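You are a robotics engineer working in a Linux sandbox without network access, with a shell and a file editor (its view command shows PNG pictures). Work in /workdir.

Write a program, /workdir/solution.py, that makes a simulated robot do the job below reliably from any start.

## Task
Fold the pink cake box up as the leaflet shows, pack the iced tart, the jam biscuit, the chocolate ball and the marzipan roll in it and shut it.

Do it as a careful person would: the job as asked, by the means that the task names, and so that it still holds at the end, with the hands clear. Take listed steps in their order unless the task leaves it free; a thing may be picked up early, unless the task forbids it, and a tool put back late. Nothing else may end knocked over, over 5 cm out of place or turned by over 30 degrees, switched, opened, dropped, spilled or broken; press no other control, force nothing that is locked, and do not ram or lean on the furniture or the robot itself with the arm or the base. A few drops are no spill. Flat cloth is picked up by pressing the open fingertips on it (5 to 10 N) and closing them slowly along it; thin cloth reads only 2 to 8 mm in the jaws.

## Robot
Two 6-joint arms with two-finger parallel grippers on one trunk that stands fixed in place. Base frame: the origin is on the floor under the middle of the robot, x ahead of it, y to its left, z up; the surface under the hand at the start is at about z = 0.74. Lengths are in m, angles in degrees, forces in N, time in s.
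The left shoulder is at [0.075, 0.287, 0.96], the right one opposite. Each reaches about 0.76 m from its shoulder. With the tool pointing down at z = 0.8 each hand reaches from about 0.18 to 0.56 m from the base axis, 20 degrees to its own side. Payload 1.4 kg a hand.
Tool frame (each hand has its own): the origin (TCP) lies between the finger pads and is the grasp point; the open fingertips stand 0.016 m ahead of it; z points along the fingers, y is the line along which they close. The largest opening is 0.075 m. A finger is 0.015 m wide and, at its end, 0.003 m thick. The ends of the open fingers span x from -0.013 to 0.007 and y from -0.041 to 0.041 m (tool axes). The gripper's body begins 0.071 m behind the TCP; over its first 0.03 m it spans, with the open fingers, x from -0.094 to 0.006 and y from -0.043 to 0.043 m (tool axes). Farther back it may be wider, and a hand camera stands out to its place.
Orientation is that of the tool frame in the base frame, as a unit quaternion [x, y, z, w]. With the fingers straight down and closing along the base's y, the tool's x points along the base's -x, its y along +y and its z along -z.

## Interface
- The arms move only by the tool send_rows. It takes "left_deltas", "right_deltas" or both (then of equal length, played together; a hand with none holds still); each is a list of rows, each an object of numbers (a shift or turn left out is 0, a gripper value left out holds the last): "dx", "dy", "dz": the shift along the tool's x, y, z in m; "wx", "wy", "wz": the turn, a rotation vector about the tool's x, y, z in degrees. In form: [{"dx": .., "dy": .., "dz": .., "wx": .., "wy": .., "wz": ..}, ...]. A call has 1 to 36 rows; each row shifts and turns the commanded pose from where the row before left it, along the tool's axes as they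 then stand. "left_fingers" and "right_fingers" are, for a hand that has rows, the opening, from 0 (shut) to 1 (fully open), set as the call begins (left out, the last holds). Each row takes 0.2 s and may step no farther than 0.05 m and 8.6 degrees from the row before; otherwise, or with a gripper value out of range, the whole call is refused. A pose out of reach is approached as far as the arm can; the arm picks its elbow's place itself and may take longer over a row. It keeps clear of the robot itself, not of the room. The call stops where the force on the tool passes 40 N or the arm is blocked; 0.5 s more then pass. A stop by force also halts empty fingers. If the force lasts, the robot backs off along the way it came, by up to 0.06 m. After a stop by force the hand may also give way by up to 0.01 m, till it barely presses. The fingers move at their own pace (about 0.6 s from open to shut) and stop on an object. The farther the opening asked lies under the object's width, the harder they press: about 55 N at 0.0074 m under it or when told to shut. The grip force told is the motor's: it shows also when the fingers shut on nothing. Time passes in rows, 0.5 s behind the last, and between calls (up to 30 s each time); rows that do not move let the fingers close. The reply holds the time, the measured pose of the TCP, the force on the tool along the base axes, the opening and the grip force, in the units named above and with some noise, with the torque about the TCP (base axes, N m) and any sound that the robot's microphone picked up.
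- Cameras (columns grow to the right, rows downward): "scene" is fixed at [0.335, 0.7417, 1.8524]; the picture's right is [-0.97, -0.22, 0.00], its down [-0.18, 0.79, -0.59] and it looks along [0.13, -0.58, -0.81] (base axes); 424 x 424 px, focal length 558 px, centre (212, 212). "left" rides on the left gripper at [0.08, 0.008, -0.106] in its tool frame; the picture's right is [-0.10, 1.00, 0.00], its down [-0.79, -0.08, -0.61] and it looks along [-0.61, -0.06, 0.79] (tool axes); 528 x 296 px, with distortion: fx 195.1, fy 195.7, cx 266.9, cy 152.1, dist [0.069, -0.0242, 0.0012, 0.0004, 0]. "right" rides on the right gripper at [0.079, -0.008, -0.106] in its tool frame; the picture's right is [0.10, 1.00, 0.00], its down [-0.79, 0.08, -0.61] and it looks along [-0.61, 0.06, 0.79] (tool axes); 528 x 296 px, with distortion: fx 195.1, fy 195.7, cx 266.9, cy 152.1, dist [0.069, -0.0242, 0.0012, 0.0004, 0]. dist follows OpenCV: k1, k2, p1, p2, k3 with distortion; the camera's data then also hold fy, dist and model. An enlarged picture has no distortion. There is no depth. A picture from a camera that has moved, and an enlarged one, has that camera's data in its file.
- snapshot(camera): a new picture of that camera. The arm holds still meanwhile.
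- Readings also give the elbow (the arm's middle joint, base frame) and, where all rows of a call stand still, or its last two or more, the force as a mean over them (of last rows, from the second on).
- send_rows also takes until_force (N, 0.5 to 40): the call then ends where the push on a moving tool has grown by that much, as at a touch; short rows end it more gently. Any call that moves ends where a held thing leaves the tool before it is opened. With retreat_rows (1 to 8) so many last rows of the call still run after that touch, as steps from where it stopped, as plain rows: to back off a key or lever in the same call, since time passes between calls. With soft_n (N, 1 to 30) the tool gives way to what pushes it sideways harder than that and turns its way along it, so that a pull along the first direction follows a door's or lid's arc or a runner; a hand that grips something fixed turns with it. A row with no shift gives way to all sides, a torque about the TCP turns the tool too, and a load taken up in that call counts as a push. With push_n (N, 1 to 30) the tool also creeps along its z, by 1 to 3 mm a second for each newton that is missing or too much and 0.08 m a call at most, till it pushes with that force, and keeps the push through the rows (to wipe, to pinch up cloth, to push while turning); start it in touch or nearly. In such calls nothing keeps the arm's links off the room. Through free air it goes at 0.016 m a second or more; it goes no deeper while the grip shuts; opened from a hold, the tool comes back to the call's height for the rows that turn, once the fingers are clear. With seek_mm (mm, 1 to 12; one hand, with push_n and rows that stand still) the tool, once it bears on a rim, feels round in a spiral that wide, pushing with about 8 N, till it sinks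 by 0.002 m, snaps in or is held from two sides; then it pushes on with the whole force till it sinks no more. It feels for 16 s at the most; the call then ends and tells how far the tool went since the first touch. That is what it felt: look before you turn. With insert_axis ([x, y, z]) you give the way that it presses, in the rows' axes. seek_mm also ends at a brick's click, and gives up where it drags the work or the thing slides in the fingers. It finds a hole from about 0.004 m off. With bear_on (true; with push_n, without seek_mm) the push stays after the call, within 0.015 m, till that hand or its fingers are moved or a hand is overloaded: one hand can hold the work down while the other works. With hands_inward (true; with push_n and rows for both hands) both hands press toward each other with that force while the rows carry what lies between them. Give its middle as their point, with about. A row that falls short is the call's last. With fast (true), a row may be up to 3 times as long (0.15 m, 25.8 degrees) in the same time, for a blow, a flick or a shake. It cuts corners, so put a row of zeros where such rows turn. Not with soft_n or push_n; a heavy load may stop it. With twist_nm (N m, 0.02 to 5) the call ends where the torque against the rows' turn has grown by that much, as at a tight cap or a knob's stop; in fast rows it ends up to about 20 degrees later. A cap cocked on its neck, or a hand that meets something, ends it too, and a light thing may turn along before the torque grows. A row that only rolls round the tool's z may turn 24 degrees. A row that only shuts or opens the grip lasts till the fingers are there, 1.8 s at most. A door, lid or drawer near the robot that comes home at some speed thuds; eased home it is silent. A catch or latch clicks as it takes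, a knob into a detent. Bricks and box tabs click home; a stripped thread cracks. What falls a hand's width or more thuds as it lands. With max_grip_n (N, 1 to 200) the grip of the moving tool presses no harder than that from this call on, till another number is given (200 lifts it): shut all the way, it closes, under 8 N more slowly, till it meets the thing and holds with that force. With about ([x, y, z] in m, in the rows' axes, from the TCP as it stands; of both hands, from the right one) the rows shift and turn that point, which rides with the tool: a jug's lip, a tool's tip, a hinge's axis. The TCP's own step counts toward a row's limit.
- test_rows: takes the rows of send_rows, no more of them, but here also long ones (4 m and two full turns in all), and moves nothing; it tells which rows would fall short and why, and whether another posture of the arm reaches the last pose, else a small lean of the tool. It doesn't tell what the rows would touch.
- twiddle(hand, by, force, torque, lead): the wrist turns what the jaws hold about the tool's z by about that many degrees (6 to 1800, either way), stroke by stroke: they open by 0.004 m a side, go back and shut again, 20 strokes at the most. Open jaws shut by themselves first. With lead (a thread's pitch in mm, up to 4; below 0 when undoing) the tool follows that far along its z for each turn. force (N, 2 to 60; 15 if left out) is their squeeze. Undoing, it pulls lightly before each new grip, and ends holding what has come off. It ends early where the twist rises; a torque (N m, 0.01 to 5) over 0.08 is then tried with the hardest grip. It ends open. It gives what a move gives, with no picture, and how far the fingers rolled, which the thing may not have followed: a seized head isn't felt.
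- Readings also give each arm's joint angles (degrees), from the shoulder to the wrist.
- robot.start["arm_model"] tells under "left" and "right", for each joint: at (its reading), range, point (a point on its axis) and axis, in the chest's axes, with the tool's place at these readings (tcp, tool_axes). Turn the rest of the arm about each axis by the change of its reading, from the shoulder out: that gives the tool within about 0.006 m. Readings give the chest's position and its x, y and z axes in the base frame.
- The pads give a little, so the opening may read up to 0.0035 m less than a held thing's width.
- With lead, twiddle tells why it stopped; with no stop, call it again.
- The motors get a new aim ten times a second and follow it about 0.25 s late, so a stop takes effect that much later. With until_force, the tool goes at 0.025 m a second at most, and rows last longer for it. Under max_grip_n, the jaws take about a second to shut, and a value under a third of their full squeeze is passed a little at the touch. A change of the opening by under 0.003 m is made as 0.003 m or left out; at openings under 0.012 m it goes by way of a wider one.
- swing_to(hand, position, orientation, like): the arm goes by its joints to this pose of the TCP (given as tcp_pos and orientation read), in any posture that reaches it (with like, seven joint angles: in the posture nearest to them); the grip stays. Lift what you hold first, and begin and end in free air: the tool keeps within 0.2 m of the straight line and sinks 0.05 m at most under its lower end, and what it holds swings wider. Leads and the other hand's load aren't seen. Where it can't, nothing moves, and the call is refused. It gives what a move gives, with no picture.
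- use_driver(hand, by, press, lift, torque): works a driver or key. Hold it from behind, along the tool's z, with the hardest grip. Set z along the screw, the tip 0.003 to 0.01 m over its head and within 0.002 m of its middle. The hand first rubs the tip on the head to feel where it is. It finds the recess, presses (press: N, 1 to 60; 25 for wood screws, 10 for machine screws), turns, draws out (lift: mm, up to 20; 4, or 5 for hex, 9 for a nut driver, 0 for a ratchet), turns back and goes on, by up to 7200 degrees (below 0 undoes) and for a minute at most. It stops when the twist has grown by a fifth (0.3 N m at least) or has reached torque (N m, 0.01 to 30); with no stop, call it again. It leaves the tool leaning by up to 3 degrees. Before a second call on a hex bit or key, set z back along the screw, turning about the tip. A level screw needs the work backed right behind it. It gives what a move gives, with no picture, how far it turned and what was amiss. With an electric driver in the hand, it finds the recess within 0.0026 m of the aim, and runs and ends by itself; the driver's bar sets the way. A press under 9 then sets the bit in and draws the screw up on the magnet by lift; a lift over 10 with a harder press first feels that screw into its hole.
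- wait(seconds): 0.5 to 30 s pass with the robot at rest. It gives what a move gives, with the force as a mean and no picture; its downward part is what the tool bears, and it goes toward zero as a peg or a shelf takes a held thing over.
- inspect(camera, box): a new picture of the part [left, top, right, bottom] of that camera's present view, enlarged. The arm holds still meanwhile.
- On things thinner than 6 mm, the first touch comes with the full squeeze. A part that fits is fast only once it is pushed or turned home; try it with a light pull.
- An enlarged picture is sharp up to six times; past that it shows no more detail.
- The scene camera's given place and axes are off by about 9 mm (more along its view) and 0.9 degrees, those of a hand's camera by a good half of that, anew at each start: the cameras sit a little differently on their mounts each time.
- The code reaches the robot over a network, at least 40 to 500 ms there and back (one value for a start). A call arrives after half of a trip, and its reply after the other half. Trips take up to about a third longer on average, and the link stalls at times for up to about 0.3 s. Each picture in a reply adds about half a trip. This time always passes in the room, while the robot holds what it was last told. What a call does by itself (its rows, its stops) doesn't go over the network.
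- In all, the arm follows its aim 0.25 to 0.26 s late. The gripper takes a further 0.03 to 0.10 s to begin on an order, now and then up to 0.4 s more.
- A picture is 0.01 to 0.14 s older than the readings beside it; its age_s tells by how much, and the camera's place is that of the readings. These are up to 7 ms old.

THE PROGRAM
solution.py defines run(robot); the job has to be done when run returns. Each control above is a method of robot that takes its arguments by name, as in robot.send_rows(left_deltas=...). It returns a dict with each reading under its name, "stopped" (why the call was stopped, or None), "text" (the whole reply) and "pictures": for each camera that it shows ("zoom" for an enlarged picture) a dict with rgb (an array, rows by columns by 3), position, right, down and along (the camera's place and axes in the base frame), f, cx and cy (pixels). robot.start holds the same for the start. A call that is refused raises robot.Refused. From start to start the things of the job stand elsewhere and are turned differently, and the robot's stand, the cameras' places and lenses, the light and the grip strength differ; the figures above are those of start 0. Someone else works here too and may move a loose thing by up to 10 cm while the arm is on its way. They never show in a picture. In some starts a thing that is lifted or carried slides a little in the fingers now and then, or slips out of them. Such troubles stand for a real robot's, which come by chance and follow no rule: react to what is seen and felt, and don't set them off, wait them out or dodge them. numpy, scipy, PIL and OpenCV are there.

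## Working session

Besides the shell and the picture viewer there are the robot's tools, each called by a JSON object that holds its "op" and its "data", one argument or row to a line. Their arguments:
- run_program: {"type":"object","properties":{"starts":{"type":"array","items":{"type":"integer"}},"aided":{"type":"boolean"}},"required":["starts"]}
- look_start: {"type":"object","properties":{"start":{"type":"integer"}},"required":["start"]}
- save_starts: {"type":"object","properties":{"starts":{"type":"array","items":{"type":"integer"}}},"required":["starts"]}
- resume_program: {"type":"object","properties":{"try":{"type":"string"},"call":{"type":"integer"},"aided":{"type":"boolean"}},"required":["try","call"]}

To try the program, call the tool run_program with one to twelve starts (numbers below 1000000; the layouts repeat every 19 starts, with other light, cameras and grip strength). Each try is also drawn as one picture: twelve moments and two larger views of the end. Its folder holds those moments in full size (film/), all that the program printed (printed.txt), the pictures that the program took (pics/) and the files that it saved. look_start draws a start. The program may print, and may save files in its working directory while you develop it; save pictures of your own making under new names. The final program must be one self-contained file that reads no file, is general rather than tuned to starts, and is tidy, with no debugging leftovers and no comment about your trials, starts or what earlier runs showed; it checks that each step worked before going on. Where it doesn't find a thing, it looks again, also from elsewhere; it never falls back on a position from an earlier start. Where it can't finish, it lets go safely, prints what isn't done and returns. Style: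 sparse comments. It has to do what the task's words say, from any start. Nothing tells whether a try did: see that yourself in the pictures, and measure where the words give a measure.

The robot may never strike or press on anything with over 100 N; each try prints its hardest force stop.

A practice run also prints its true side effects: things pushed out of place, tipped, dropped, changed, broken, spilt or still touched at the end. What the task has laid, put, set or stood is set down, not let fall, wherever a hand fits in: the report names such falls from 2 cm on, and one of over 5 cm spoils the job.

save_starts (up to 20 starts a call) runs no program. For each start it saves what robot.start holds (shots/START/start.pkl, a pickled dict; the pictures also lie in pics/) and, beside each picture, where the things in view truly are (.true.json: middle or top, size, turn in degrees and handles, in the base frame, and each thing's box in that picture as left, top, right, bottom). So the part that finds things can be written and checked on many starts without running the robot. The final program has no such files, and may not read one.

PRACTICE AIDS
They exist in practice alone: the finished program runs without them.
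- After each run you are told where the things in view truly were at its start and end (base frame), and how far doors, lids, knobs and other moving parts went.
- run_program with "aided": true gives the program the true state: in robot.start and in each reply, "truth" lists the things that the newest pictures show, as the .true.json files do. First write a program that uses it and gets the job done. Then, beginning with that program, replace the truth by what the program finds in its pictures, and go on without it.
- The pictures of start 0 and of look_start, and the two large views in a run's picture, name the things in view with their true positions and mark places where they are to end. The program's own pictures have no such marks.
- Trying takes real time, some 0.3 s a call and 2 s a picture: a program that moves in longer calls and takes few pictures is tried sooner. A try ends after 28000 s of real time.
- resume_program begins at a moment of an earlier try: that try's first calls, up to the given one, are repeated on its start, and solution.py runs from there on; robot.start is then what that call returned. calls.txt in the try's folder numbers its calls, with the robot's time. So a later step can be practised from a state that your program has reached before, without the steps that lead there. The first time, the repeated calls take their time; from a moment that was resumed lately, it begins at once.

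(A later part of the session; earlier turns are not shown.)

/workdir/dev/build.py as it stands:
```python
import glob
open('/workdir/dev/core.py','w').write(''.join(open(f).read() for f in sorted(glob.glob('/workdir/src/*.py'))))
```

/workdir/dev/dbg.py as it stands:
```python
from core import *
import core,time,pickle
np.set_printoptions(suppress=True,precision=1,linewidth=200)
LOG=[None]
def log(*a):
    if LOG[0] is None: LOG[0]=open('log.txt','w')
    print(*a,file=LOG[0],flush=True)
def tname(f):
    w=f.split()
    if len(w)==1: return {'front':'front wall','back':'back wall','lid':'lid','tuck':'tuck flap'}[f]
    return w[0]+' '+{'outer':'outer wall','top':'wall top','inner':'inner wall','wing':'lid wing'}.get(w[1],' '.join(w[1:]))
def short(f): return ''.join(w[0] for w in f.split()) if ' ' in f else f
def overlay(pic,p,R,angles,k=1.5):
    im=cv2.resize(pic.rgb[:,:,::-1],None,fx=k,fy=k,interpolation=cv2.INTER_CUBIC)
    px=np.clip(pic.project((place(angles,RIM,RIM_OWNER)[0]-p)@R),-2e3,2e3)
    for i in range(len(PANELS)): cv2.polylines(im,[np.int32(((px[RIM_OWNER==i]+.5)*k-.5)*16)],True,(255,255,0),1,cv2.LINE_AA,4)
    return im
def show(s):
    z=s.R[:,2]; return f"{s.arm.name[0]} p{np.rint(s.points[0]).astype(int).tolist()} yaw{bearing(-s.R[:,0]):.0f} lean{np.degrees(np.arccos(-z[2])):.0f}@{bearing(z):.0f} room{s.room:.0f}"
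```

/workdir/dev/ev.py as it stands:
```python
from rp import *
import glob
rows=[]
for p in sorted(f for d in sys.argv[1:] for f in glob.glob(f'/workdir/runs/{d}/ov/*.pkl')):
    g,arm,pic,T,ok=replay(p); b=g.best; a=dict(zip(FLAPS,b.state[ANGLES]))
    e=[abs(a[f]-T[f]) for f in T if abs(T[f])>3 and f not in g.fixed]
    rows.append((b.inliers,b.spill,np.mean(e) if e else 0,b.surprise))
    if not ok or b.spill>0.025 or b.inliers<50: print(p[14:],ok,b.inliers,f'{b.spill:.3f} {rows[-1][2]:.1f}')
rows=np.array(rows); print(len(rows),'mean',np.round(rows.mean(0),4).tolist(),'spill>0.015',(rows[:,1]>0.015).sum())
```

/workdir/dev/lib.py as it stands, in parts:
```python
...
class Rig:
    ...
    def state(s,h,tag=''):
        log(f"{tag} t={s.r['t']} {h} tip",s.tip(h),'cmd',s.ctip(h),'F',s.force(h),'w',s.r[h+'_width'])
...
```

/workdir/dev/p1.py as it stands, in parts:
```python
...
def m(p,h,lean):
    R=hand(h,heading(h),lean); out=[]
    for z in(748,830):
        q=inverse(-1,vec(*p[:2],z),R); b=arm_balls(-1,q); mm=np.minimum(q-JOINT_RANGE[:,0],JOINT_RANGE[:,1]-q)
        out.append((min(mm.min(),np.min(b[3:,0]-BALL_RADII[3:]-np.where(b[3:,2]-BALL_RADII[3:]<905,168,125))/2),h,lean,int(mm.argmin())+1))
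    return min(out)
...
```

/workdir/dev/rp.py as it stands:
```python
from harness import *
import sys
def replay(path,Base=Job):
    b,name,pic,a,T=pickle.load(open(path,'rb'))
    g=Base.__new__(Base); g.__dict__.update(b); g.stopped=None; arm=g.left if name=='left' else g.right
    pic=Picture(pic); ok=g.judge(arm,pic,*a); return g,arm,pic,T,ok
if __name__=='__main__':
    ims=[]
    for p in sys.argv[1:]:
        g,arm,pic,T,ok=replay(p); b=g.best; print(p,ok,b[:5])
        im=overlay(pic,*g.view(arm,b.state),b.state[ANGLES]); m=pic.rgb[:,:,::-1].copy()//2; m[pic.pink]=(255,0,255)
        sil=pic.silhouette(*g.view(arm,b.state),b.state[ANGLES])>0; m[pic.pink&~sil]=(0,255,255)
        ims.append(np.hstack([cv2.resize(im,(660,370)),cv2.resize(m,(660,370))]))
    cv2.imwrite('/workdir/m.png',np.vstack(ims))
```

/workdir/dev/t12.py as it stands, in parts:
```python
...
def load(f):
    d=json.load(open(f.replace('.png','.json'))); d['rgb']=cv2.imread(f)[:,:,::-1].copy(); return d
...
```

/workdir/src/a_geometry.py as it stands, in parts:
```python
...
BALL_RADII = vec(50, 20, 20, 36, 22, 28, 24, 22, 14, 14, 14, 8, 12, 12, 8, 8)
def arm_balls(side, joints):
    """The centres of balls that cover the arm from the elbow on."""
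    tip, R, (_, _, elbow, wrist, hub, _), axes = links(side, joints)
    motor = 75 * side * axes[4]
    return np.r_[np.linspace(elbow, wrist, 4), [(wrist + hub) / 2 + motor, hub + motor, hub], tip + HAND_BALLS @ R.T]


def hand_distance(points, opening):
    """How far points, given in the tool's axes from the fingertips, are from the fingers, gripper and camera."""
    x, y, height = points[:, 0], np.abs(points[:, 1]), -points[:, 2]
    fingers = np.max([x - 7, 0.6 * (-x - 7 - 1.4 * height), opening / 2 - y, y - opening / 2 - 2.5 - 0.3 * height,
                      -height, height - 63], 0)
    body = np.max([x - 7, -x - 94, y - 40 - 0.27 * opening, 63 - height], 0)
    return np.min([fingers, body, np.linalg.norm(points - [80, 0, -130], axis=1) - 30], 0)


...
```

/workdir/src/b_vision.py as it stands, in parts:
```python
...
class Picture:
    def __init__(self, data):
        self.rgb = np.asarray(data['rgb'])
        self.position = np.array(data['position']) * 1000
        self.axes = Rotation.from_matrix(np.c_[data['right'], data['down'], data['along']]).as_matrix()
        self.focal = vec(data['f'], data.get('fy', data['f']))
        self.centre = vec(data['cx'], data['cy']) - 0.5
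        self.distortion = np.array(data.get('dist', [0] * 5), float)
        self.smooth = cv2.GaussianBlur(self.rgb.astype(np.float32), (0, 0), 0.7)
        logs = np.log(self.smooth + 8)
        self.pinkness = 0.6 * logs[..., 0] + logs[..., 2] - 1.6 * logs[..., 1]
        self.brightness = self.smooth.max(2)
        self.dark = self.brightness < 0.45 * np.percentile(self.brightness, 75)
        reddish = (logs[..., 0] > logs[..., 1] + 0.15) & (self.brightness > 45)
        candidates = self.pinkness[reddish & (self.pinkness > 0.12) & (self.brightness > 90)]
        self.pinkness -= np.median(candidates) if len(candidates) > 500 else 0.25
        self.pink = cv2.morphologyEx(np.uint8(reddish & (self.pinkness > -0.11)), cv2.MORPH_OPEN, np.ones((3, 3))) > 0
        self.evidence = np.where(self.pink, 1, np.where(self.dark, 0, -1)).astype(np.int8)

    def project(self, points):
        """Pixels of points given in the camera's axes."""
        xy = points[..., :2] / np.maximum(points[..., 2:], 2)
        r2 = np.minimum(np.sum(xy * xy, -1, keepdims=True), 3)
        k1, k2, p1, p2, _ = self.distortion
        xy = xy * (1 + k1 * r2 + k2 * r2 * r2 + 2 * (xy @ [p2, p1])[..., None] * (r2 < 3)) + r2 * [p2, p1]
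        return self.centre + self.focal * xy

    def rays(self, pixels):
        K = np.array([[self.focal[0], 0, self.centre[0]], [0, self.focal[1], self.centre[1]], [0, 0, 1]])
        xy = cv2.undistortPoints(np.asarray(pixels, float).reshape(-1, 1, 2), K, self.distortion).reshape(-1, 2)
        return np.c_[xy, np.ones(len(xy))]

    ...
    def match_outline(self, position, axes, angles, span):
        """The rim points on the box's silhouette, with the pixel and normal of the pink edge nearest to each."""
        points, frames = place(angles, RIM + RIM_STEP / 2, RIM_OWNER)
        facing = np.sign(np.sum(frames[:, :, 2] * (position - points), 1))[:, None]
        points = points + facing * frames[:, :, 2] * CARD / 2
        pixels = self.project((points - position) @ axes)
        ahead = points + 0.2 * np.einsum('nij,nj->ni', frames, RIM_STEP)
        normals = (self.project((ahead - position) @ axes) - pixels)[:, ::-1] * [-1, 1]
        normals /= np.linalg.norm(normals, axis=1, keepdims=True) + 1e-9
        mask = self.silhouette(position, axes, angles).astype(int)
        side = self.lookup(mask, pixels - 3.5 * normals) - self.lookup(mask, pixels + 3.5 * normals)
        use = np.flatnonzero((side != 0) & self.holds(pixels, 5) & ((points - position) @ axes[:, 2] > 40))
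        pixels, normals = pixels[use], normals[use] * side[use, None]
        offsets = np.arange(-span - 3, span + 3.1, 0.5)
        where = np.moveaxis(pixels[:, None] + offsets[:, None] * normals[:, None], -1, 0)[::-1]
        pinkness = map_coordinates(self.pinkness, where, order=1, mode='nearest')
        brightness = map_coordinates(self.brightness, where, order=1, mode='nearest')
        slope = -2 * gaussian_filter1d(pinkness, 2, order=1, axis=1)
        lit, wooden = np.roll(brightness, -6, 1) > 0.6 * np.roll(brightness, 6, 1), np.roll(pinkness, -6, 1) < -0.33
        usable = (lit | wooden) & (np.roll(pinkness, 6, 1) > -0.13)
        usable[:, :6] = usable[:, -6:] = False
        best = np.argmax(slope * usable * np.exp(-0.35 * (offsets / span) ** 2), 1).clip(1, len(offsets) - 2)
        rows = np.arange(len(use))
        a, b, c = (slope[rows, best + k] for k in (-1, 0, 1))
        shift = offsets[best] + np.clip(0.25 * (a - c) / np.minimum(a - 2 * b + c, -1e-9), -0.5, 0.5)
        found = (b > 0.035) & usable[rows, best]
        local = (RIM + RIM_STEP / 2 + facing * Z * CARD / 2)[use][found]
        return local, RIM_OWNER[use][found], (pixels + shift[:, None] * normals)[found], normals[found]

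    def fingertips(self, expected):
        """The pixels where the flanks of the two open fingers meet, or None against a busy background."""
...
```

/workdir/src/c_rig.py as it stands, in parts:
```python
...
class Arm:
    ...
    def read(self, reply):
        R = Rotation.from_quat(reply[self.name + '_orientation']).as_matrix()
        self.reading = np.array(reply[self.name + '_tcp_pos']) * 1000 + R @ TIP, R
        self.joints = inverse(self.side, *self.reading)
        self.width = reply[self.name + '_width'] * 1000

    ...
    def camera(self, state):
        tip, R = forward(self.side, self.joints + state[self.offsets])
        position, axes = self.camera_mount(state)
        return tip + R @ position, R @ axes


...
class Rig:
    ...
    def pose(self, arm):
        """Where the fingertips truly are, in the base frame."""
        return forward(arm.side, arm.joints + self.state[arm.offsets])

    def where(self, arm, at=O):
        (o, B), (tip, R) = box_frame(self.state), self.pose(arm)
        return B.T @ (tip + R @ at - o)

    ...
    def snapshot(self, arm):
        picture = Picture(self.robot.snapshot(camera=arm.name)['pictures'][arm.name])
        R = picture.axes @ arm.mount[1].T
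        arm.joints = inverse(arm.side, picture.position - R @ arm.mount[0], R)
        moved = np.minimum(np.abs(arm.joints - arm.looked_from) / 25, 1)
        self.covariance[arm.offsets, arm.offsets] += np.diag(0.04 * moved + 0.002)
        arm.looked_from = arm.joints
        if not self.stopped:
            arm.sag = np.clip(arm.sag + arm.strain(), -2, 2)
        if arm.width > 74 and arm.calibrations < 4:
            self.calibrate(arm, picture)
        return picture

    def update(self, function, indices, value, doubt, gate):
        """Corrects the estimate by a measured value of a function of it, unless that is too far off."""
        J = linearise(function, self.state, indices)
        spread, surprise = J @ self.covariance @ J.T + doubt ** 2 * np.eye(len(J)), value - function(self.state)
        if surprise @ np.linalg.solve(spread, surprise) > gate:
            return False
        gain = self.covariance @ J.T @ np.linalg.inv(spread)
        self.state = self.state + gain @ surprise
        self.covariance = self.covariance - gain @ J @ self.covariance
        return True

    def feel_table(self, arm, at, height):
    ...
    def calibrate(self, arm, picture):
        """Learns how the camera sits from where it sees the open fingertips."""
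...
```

View /workdir/m.png

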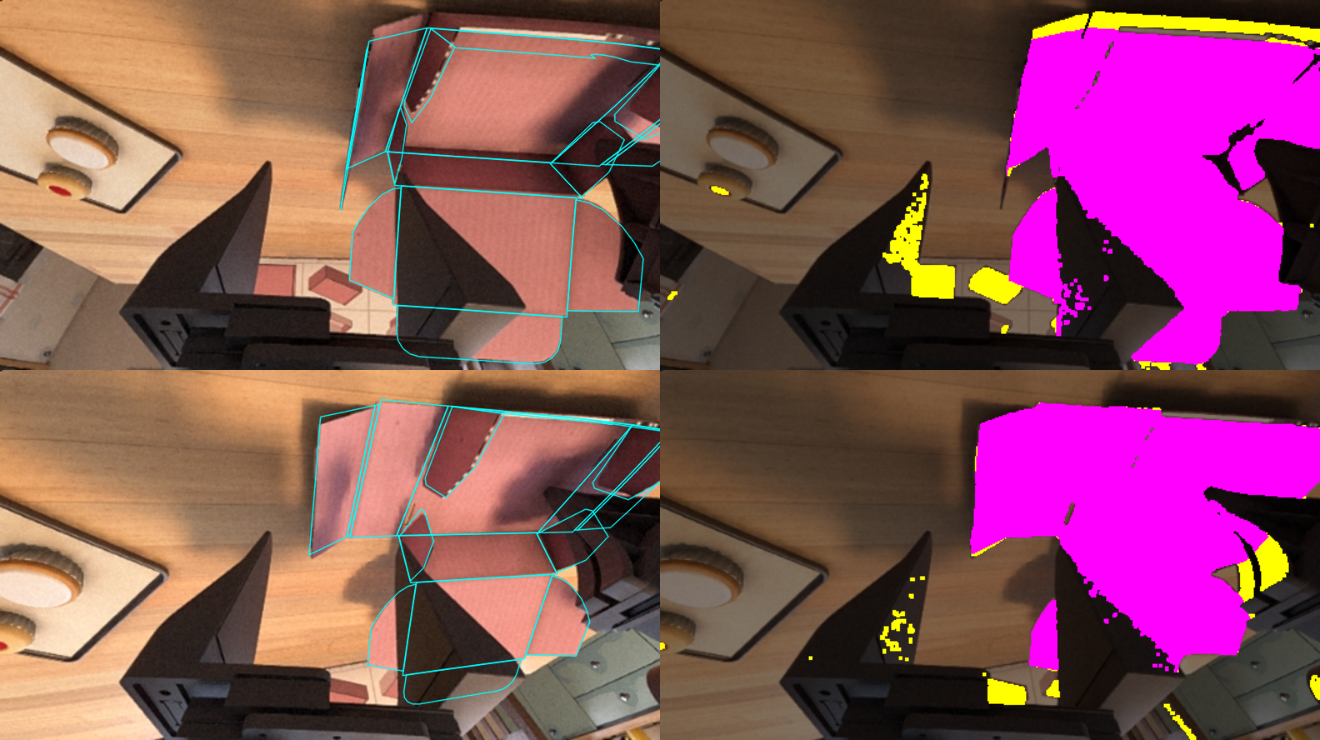

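```bash
cd /workdir; cp -r src bak/src_064; python3 - <<'E'
s=open('src/a_geometry.py').read()
s=s.replace('''def hand_distance(points, opening):''','''def hand_hulls(opening):
    """The corners of the two fingers and of the gripper's body, in the tool's axes from the fingertips."""
    finger = np.array([[4, 0, 0], [-4, 3, 0], [7, 0, -45], [7, 16, -63], [-55, 0, -63], [-55, 22, -63]]) + opening / 2 * Y
    return finger, finger * [1, -1, 1], np.array(list(product((7, -60), (-62, 62), (-66, -100))))


def hand_distance(points, opening):''')
open('src/a_geometry.py','w').write(s)
E
python3 dev/build.py; cd dev; cat > d12.py <<'E'
from rp import *
ims=[]
for p in ('064_start13/ov/274','064_start13/ov/263','064_start0/ov/343','064_start0/ov/497'):
    g,arm,pic,T,ok=replay(f'../runs/{p}.pkl'); im=cv2.resize(np.uint8(255*(pic.rgb[:,:,::-1]/255)**0.6),None,fx=1.4,fy=1.4)
    pos,ax=arm.camera(g.state)
    for a in g.arms:
        tip,R=g.pose(a)
        for h in hand_hulls(a.width):
            q=(tip+h@R.T-pos)@ax
            if q[:,2].max()<5: continue
            cv2.polylines(im,[cv2.convexHull(np.int32(np.clip(pic.project(q),-1e4,1e4)*1.4))],True,(0,255,0))
    ims.append(im)
cv2.imwrite('../m.png',np.vstack([np.hstack(ims[:2]),np.hstack(ims[2:])]))
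E
python3 d12.py
```

```text
(no output)
```

View /workdir/m.png

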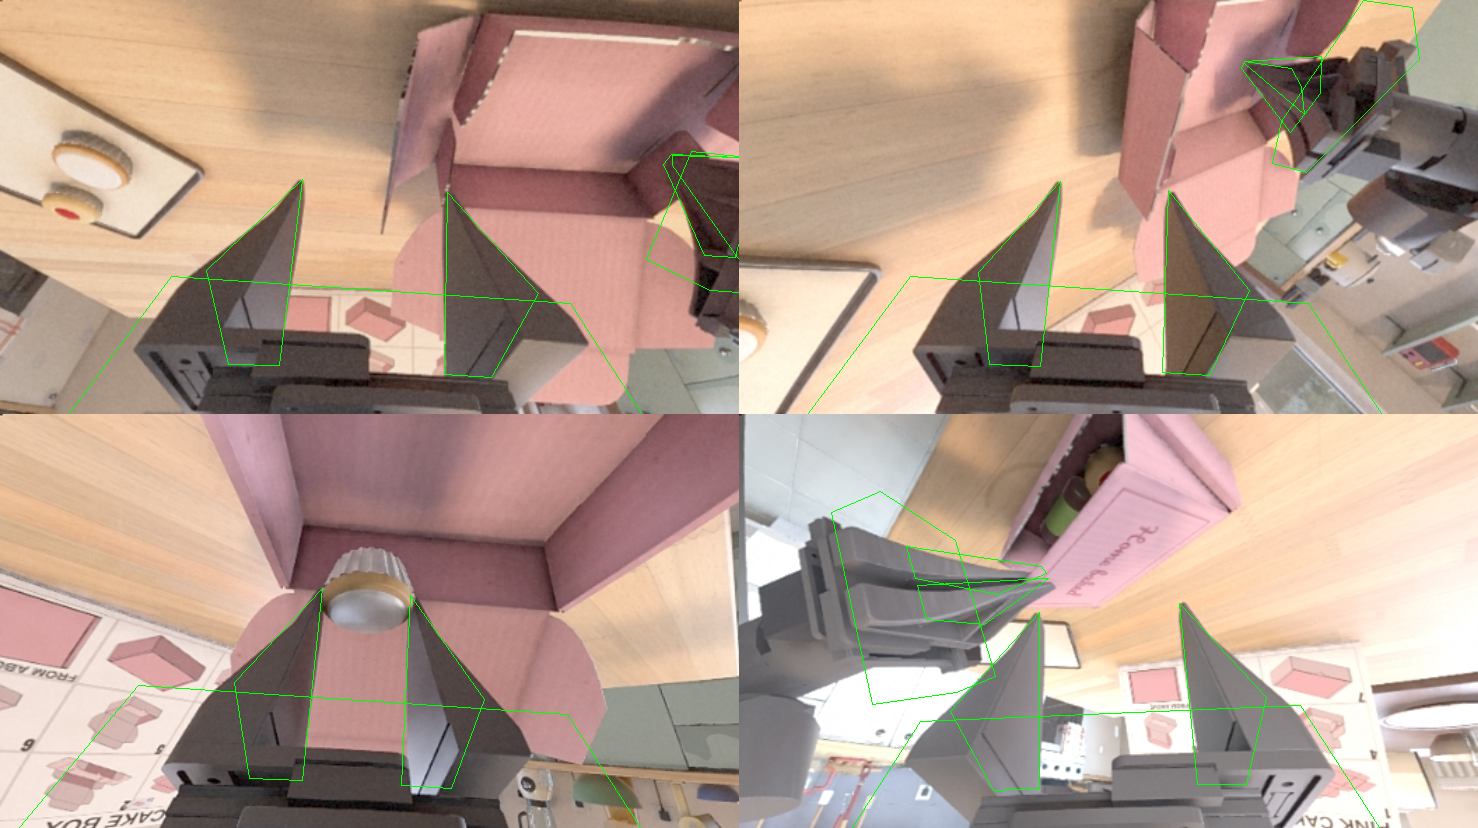

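```bash
cd /workdir; python3 - <<'E'
s=open('src/a_geometry.py').read()
old=s[s.index("    finger = np.array([[4, 0, 0]"):s.index("def hand_distance")]
s=s.replace(old,'''    finger = np.array([[4, 0, 0], [-4, 3, 0], *product((7, -70), (0, 27), (-86,))]) + opening / 2 * Y
    return finger, finger * [1, -1, 1], np.array(list(product((7, -94), (-50, 50), (-86, -110))))


''')
open('src/a_geometry.py','w').write(s)
s=open('src/b_vision.py').read()
s=s.replace("""        lit, wooden = np.roll(brightness, -6, 1) > 0.6 * np.roll(brightness, 6, 1), np.roll(pinkness, -6, 1) < -0.33
        usable = (lit | wooden) & (np.roll(pinkness, 6, 1) > -0.13)
""","""        hidden = map_coordinates(self.hidden, where, order=0, mode='nearest') > 0
        lit = np.roll(brightness, -6, 1) > 0.6 * np.roll(brightness, 6, 1)
        usable = (lit | ~hidden) & (np.roll(pinkness, 6, 1) > -0.13)
""")
s=s.replace("""    def rays(self, pixels):""","""    def hide(self, hulls, margin):
        \"\"\"Marks where parts of the robot, given by points in the camera's axes, may cover things.\"\"\"
        for hull in hulls:
            if hull[:, 2].max() > 20:
                outline = cv2.convexHull(np.int32(np.clip(self.project(hull), -1e4, 1e4)))
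                cv2.fillConvexPoly(self.hidden, outline, 1)
                cv2.polylines(self.hidden, [outline], True, 1, 2 * margin)
        self.pink &= ~(self.dark & (self.hidden > 0))
        self.evidence = np.where(self.pink, 1, np.where(self.dark, 0, -1)).astype(np.int8)

    def rays(self, pixels):""")
s=s.replace("""        self.evidence = np.where(self.pink, 1, np.where(self.dark, 0, -1)).astype(np.int8)

    def project""","""        self.hidden = np.zeros(self.pink.shape, np.uint8)
        self.hide([], 0)

    def project""")
open('src/b_vision.py','w').write(s)
s=open('src/c_rig.py').read()
s=s.replace("""            self.calibrate(arm, picture)
        return picture
""","""            self.calibrate(arm, picture)
        return self.mask_hands(arm, picture)

    def mask_hands(self, arm, picture):
        position, axes = arm.camera(self.state)
        for each in self.arms:
            tip, R = self.pose(each)
            hulls = [tip + hull @ R.T for hull in hand_hulls(each.width)]
            if each is not arm:
                balls = arm_balls(each.side, each.joints + self.state[each.offsets])
                hulls += [centre + 1.3 * radius * np.r_[np.eye(3), -np.eye(3)] for centre, radius in zip(balls, BALL_RADII[:12])]
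            picture.hide([(hull - position) @ axes for hull in hulls], 5 if each is arm else 12)
        return picture
""")
open('src/c_rig.py','w').write(s)
s=open('dev/rp.py').read()
s=s.replace("pic=Picture(pic);","pic=g.mask_hands(arm,Picture(pic));").replace("ims.append(","m[(pic.hidden>0)&~pic.pink,1]+=60; ims.append(")
open('dev/rp.py','w').write(s)
E
python3 dev/build.py; cd dev; python3 ev.py 064_start0 064_start13
sed -i 's/usable = (lit | ~hidden) & (np.roll(pinkness, 6, 1) > -0.13)/usable = (lit | ~hidden) \& (np.roll(pinkness, 6, 1) > -0.13) \& (beyond == 0)/; s/^        lit = np.roll(brightness, -6, 1).*/&\n        beyond = self.lookup(self.pink, np.moveaxis(where[::-1], 0, -1) + 7 * normals[:, None])/' ../src/b_vision.py; python3 build.py;  python3 ev.py 064_start0 064_start13;  python3 rp.py ../runs/064_start13/ov/274.pkl ../runs/064_start13/ov/254.pkl >/dev/null
```

```text
064_start0/ov/514.pkl True 392 0.059 16.8
112 mean [169.5089, 0.0021, 1.9796, 4.6737] spill>0.015 6
064_start0/ov/514.pkl True 391 0.059 16.8
112 mean [168.1518, 0.0021, 1.9898, 4.6821] spill>0.015 6
```

View /workdir/m.png

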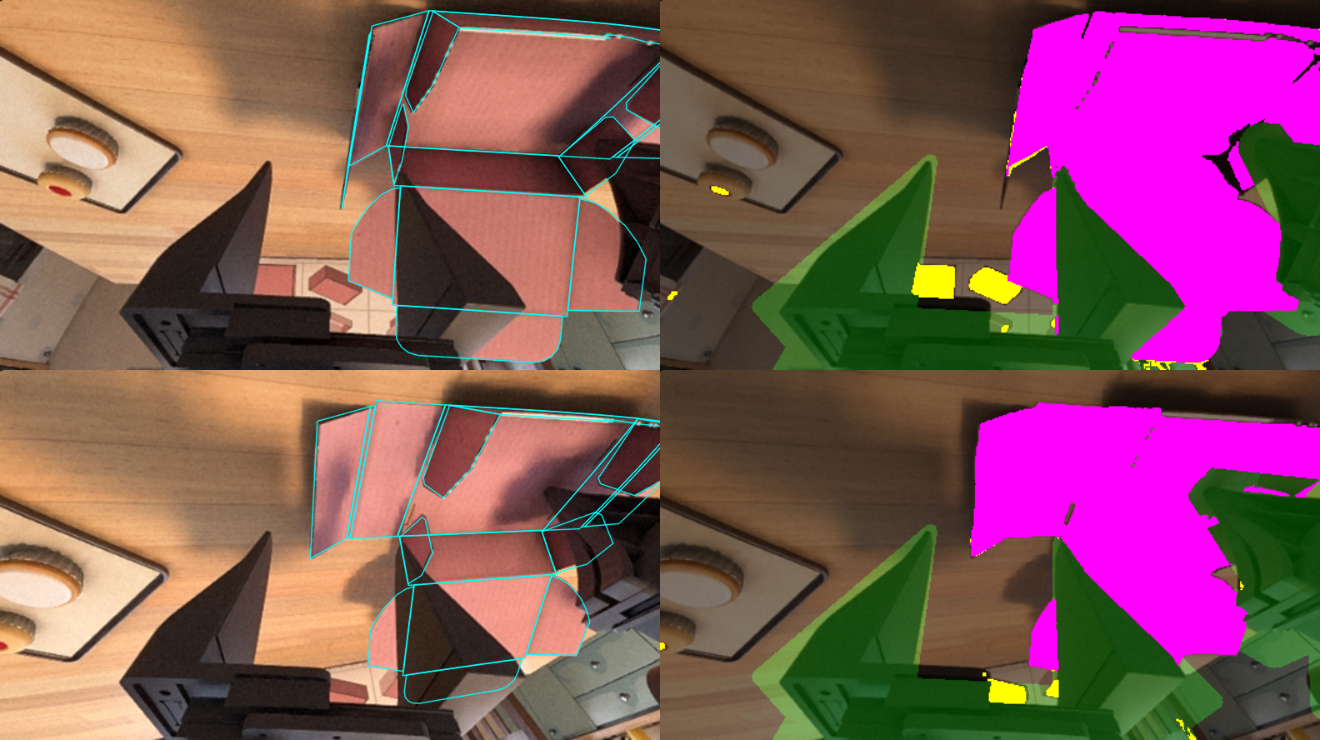

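```bash
cd /workdir/dev; cat c1.py; cat p1.py | head -30; cat > c2.py <<'E'
from harness import *
S=pickle.load(open('/workdir/runs/064_start0/cakes.pkl','rb')); print(len(S))
ims=[s['data']['rgb'][:,:,::-1] for s in S]
cv2.imwrite('../m.png',cv2.resize(np.vstack([np.hstack(ims[i:i+4]) for i in range(0,16,4)]),None,fx=0.8,fy=0.8,interpolation=cv2.INTER_AREA))
E
python3 c2.py
```

```text
from dbg import *
S=pickle.load(open('/workdir/runs/049_start0/cakes.pkl','rb'))
print(len(S),[s['name'][:4] for s in S])
ims=[np.asarray(s['data']['rgb'])[:,:,::-1] for s in S]
sel=[0,1,2,3,5,6,9,10,13]
im=np.vstack([np.hstack([ims[sel[3*r+c]] for c in range(3)]) for r in range(3)])
cv2.imwrite('/workdir/m.png',im)
print(S[0]['truth'])
from w2 import *
import json,glob
def truth(i):
    T={}
    for f in glob.glob(f'/workdir/shots/{i}/pics/*.true.json'):
        d=json.load(open(f)); d=d if isinstance(d,list) else d.get('things',d)
        for t in d: T[t['name']]=t
    return T
def m(p,h,lean):
    R=hand(h,heading(h),lean); out=[]
    for z in(748,830):
        q=inverse(-1,vec(*p[:2],z),R); b=arm_balls(-1,q); mm=np.minimum(q-JOINT_RANGE[:,0],JOINT_RANGE[:,1]-q)
        out.append((min(mm.min(),np.min(b[3:,0]-BALL_RADII[3:]-np.where(b[3:,2]-BALL_RADII[3:]<905,168,125))/2),h,lean,int(mm.argmin())+1))
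    return min(out)
if __name__=='__main__':
  for i in range(19):
    T=truth(i); s=''
    for n in('iced tart','jam biscuit','chocolate ball','marzipan roll'):
        p=np.array(T[n]['centre'])*1e3; hs=range(-120,131,10) if 'roll' not in n else [wrap(T[n]['yaw']+90),wrap(T[n]['yaw']-90)]
        b=max(m(p,h,25) for h in hs)
        if b[0]<20: s+=f' {n}: {b[0]:.0f} h{b[1]:.0f} J{b[3]} | '+str([(l,round(max(m(p,h,l) for h in hs)[0])) for l in(12,32,40)])
    if s: print(i,s)
  for pose in[(345,137,20),(330,137,20),(320,140,35)]:
    g=rig(*pose,**BOXA,lid=-50,lw=15); pts=cloud(g); s=''
    for sp,h,w in(((-24,30),0,56),((30,43),0,50),((24,-38),0,62),((-24,-32),90,34)):
      for lean in(20,25,32):
        R=hand(h,heading(h),lean); k=kin(g,g.right,[(vec(*sp,z),R) for z in(6,95)],-50); s+=f' {k and k[0]} c{card(pts,vec(*sp,6),R,w):.0f}'
      s+=' |'
    print(pose,s)
16
```

View /workdir/m.png

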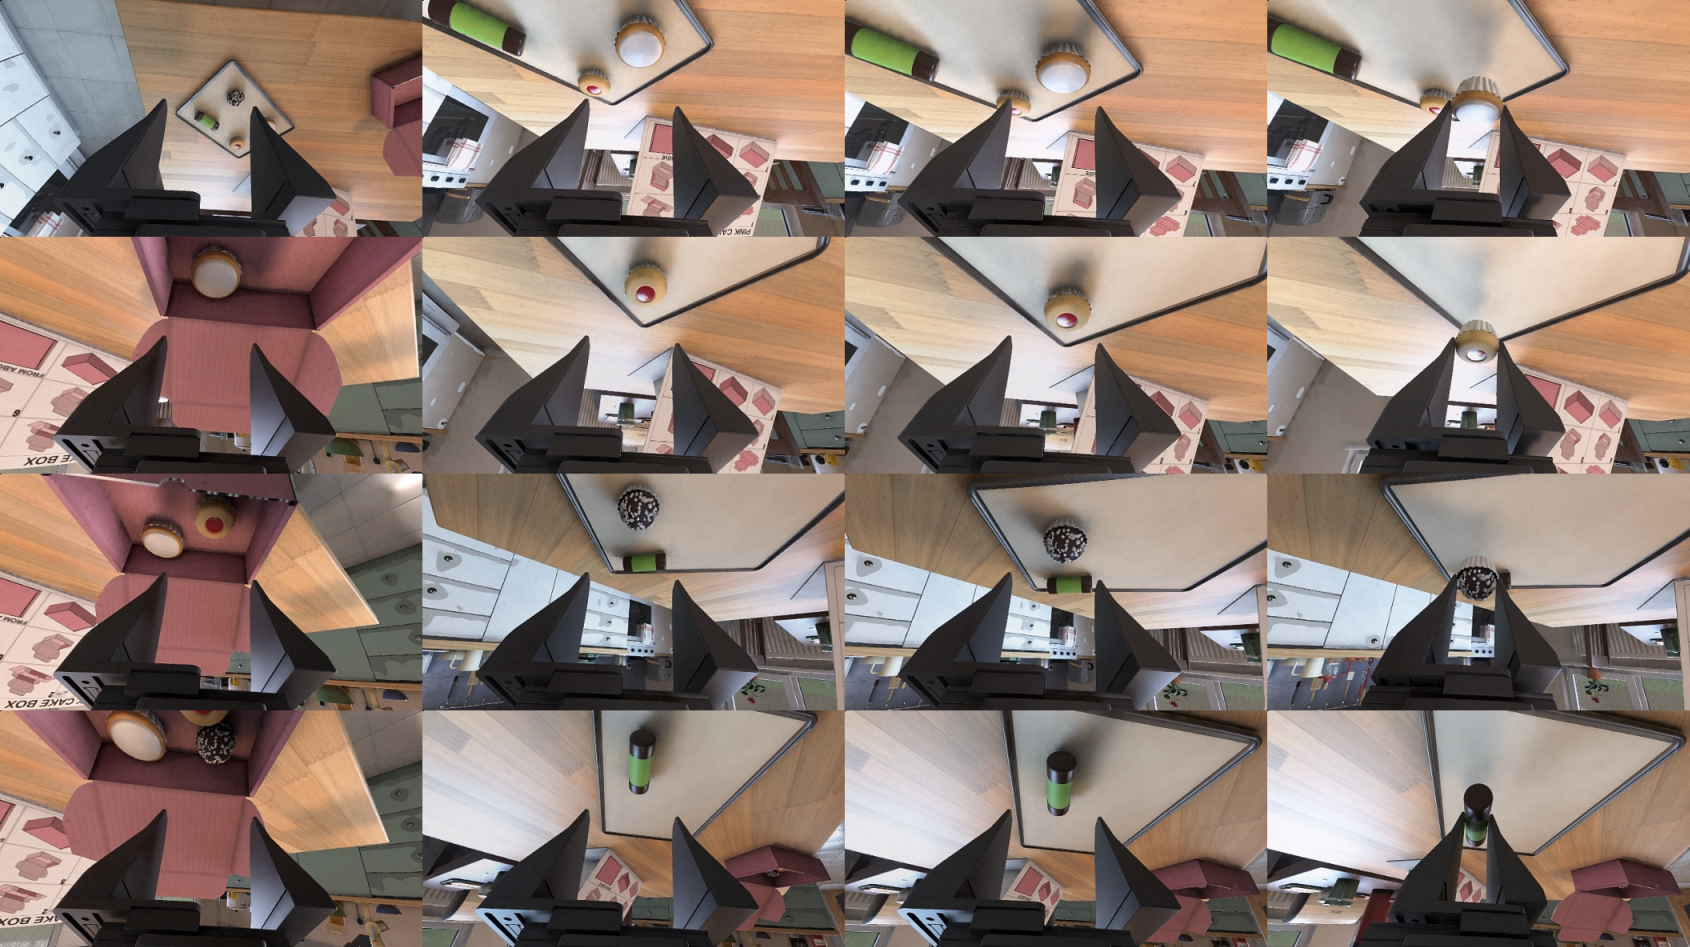

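```bash
cd /workdir/dev; cat > c3.py <<'E'
from harness import *
import glob,json
def truth(i):
    T={}
    for f in glob.glob(f'/workdir/shots/{i}/pics/*.true.json'):
        d=json.load(open(f)); d=d if isinstance(d,list) else d.get('things',d)
        for t in d: T[t['name']]=t
    return T
if __name__=='__main__':
  rows=[]
  for i in range(19):
    s=pickle.load(open(f'/workdir/shots/{i}/start.pkl','rb')); T=truth(i); c=np.array(T['cake sheet']['centre'])*1e3; ims=[]
    for cam in('right','scene'):
        p=Picture(s['pictures'][cam]); g=np.mgrid[140:-140:-1.5,140:-140:-1.5].transpose(1,2,0)+c[:2]
        px=p.project((np.dstack([g,np.full(g.shape[:2],762.)])-p.position)@p.axes).astype(np.float32)
        ims.append(cv2.remap(p.rgb[:,:,::-1],px[...,0],px[...,1],cv2.INTER_LINEAR))
    rows.append(np.hstack(ims))
  rows.append(0*rows[0])
  cv2.imwrite('../m.png',np.vstack([np.hstack(rows[i:i+4]) for i in range(0,20,4)]))
E
python3 c3.py
```

```text
Traceback (most recent call last):
  File "/workdir/dev/c3.py", line 12, in <module>
    s=pickle.load(open(f'/workdir/shots/{i}/start.pkl','rb')); T=truth(i); c=np.array(T['cake sheet']['centre'])*1e3; ims=[]
                                                                                      ~^^^^^^^^^^^^^^
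KeyError: 'cake sheet'
```

View /workdir/m.png

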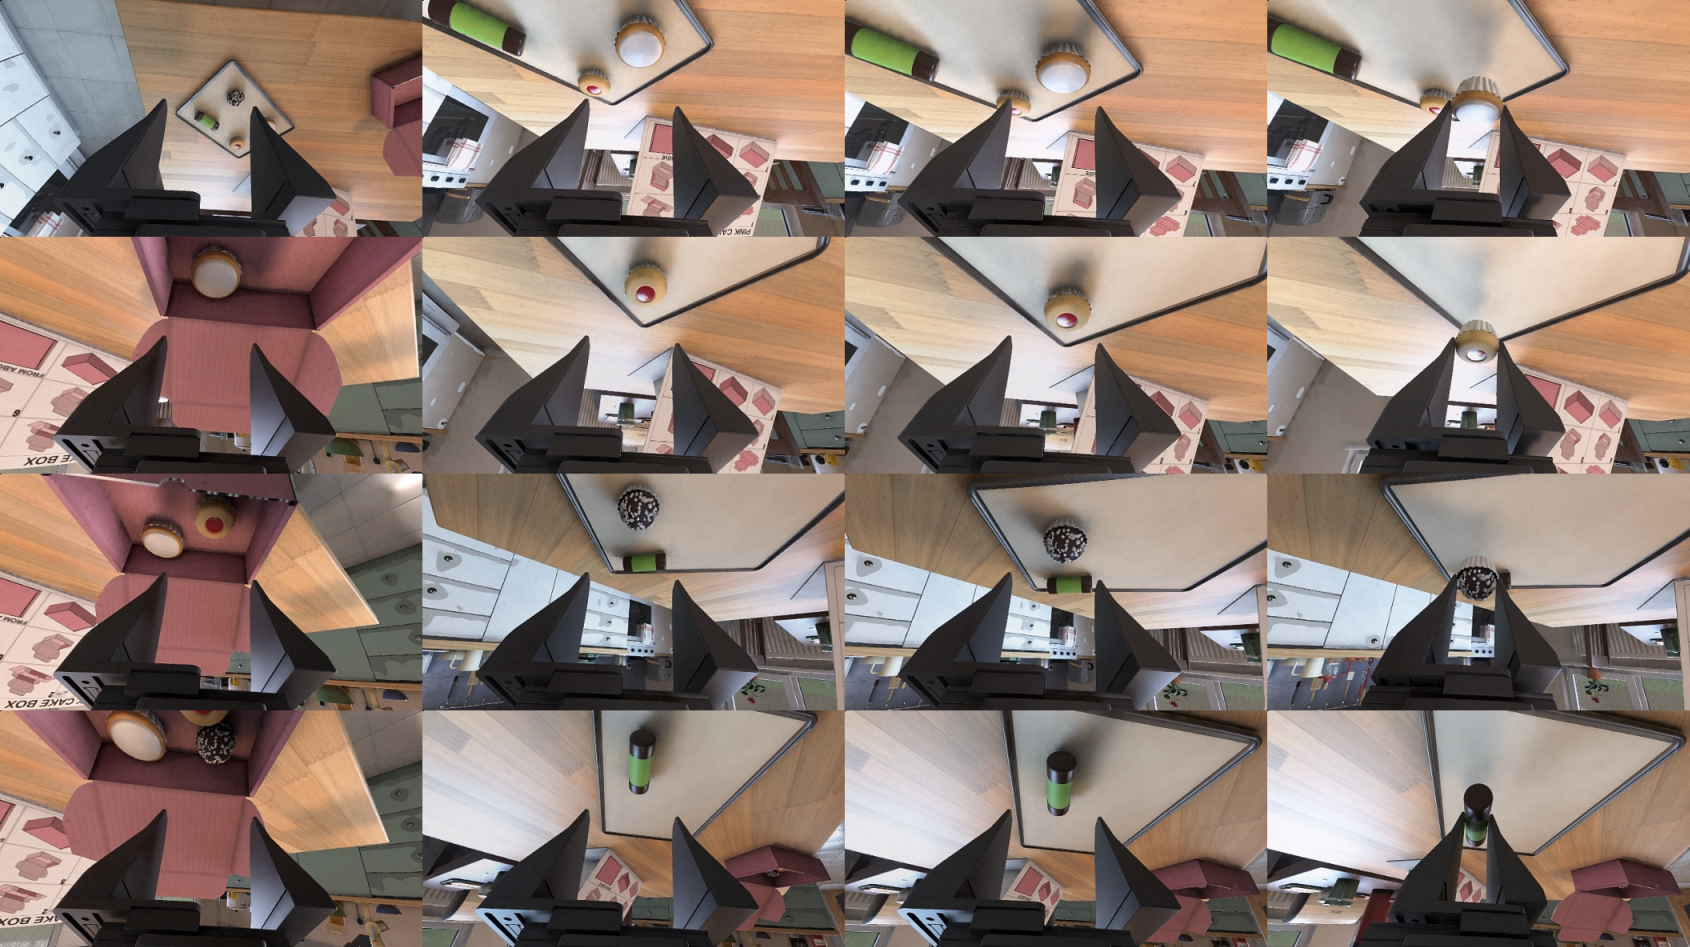

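```bash
cd /workdir/dev; sed -i "s/c=np.array(T\['cake sheet'\]\['centre'\])\*1e3/c=np.mean([T[n]['centre'] for n in CAKES if n in T],0)*1e3/" c3.py; rm ../m.png; python3 c3.py
```

```text
(no output)
```

View /workdir/m.png

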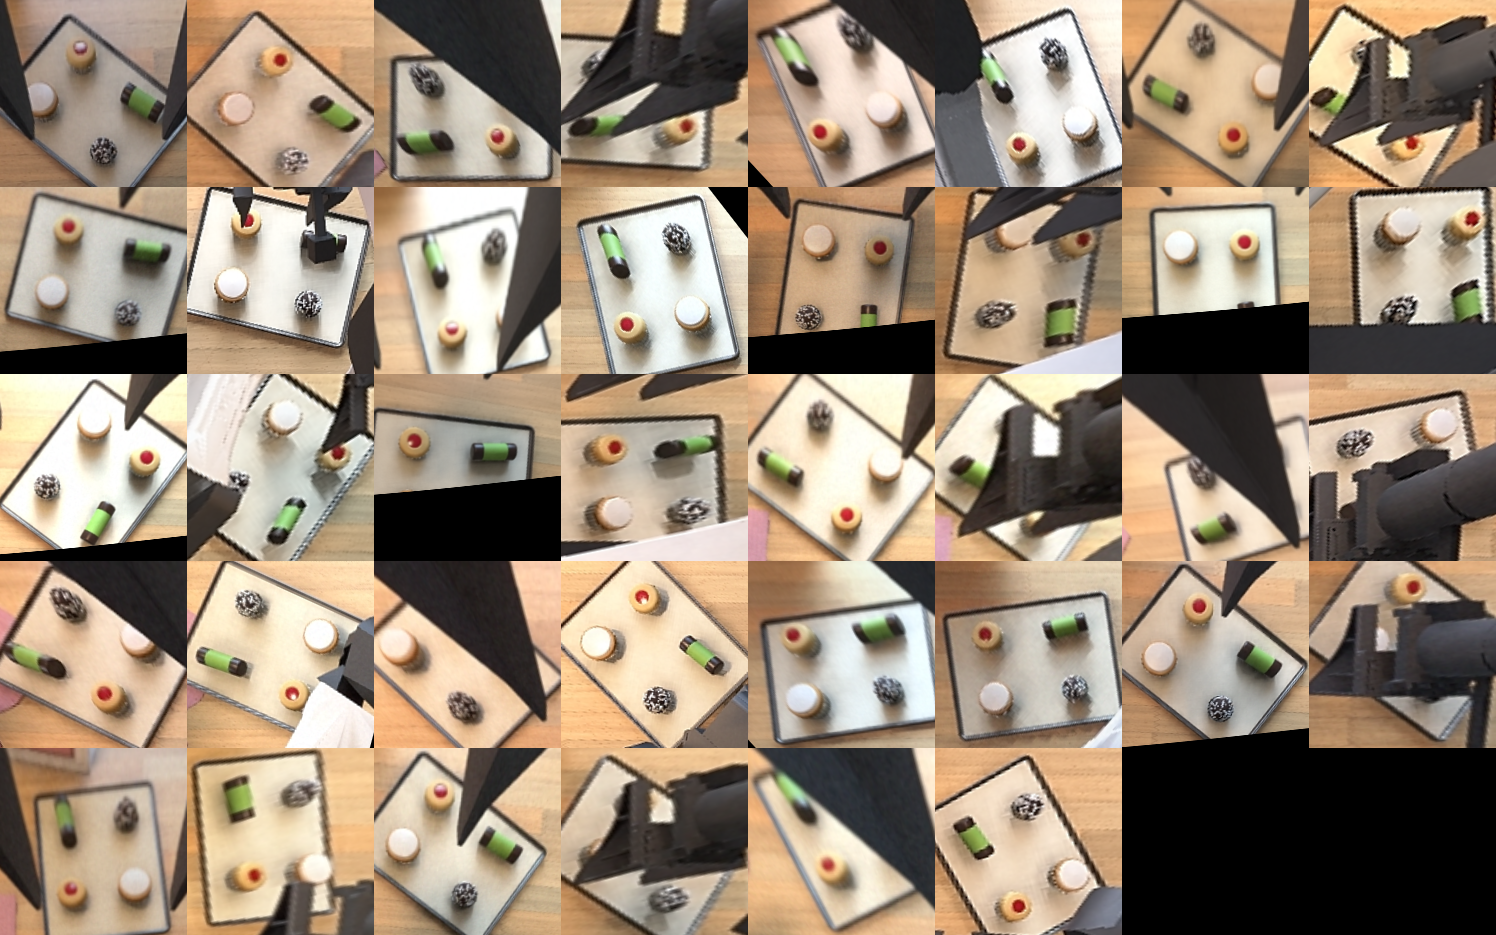

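```bash
cd /workdir/dev; cat > c2.py <<'E'
from harness import *
S=pickle.load(open('/workdir/runs/064_start0/cakes.pkl','rb'))
rows=[]
for k in (2,3):
  ims=[]
  for j,n in enumerate(CAKES):
    s=S[4*j+k]; p=Picture(s['data']); pos,ax=s['cam']; c=np.array(s['truth'][n]['centre'])*1e3
    u,v=np.int32(p.project((c-pos)@ax)); v=max(v,50); ims.append(cv2.resize(p.rgb[v-50:v+50,u-50:u+50,::-1],None,fx=3.4,fy=3.4,interpolation=cv2.INTER_CUBIC))
    if k==2: print(s['truth'][n], (c-pos))
  rows.append(np.hstack(ims))
cv2.imwrite('../m.png',np.vstack(rows))
E
python3 c2.py
```

```text
{'name': 'iced tart', 'centre': [0.486, -0.153, 0.756], 'size': [0.054, 0.054, 0.025], 'yaw': -41.0, 'tilt': 0, 'foot_top_z': [0.744, 0.769]} [ 117.     0.2 -102.2]
{'name': 'jam biscuit', 'centre': [0.558, -0.216, 0.756], 'size': [0.048, 0.048, 0.024], 'yaw': -41.0, 'tilt': 0, 'foot_top_z': [0.744, 0.768]} [ 108.2   21.8 -109.4]
{'name': 'chocolate ball', 'centre': [0.407, -0.244, 0.759], 'size': [0.042, 0.041, 0.03], 'yaw': -41.0, 'tilt': 0, 'foot_top_z': [0.744, 0.774]} [ 80.8 -89.9 -89.6]
{'name': 'marzipan roll', 'centre': [0.48, -0.307, 0.756], 'size': [0.026, 0.066, 0.025], 'yaw': -35.0, 'tilt': 0, 'foot_top_z': [0.744, 0.769]} [  58.7   89.9 -112.6]
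```

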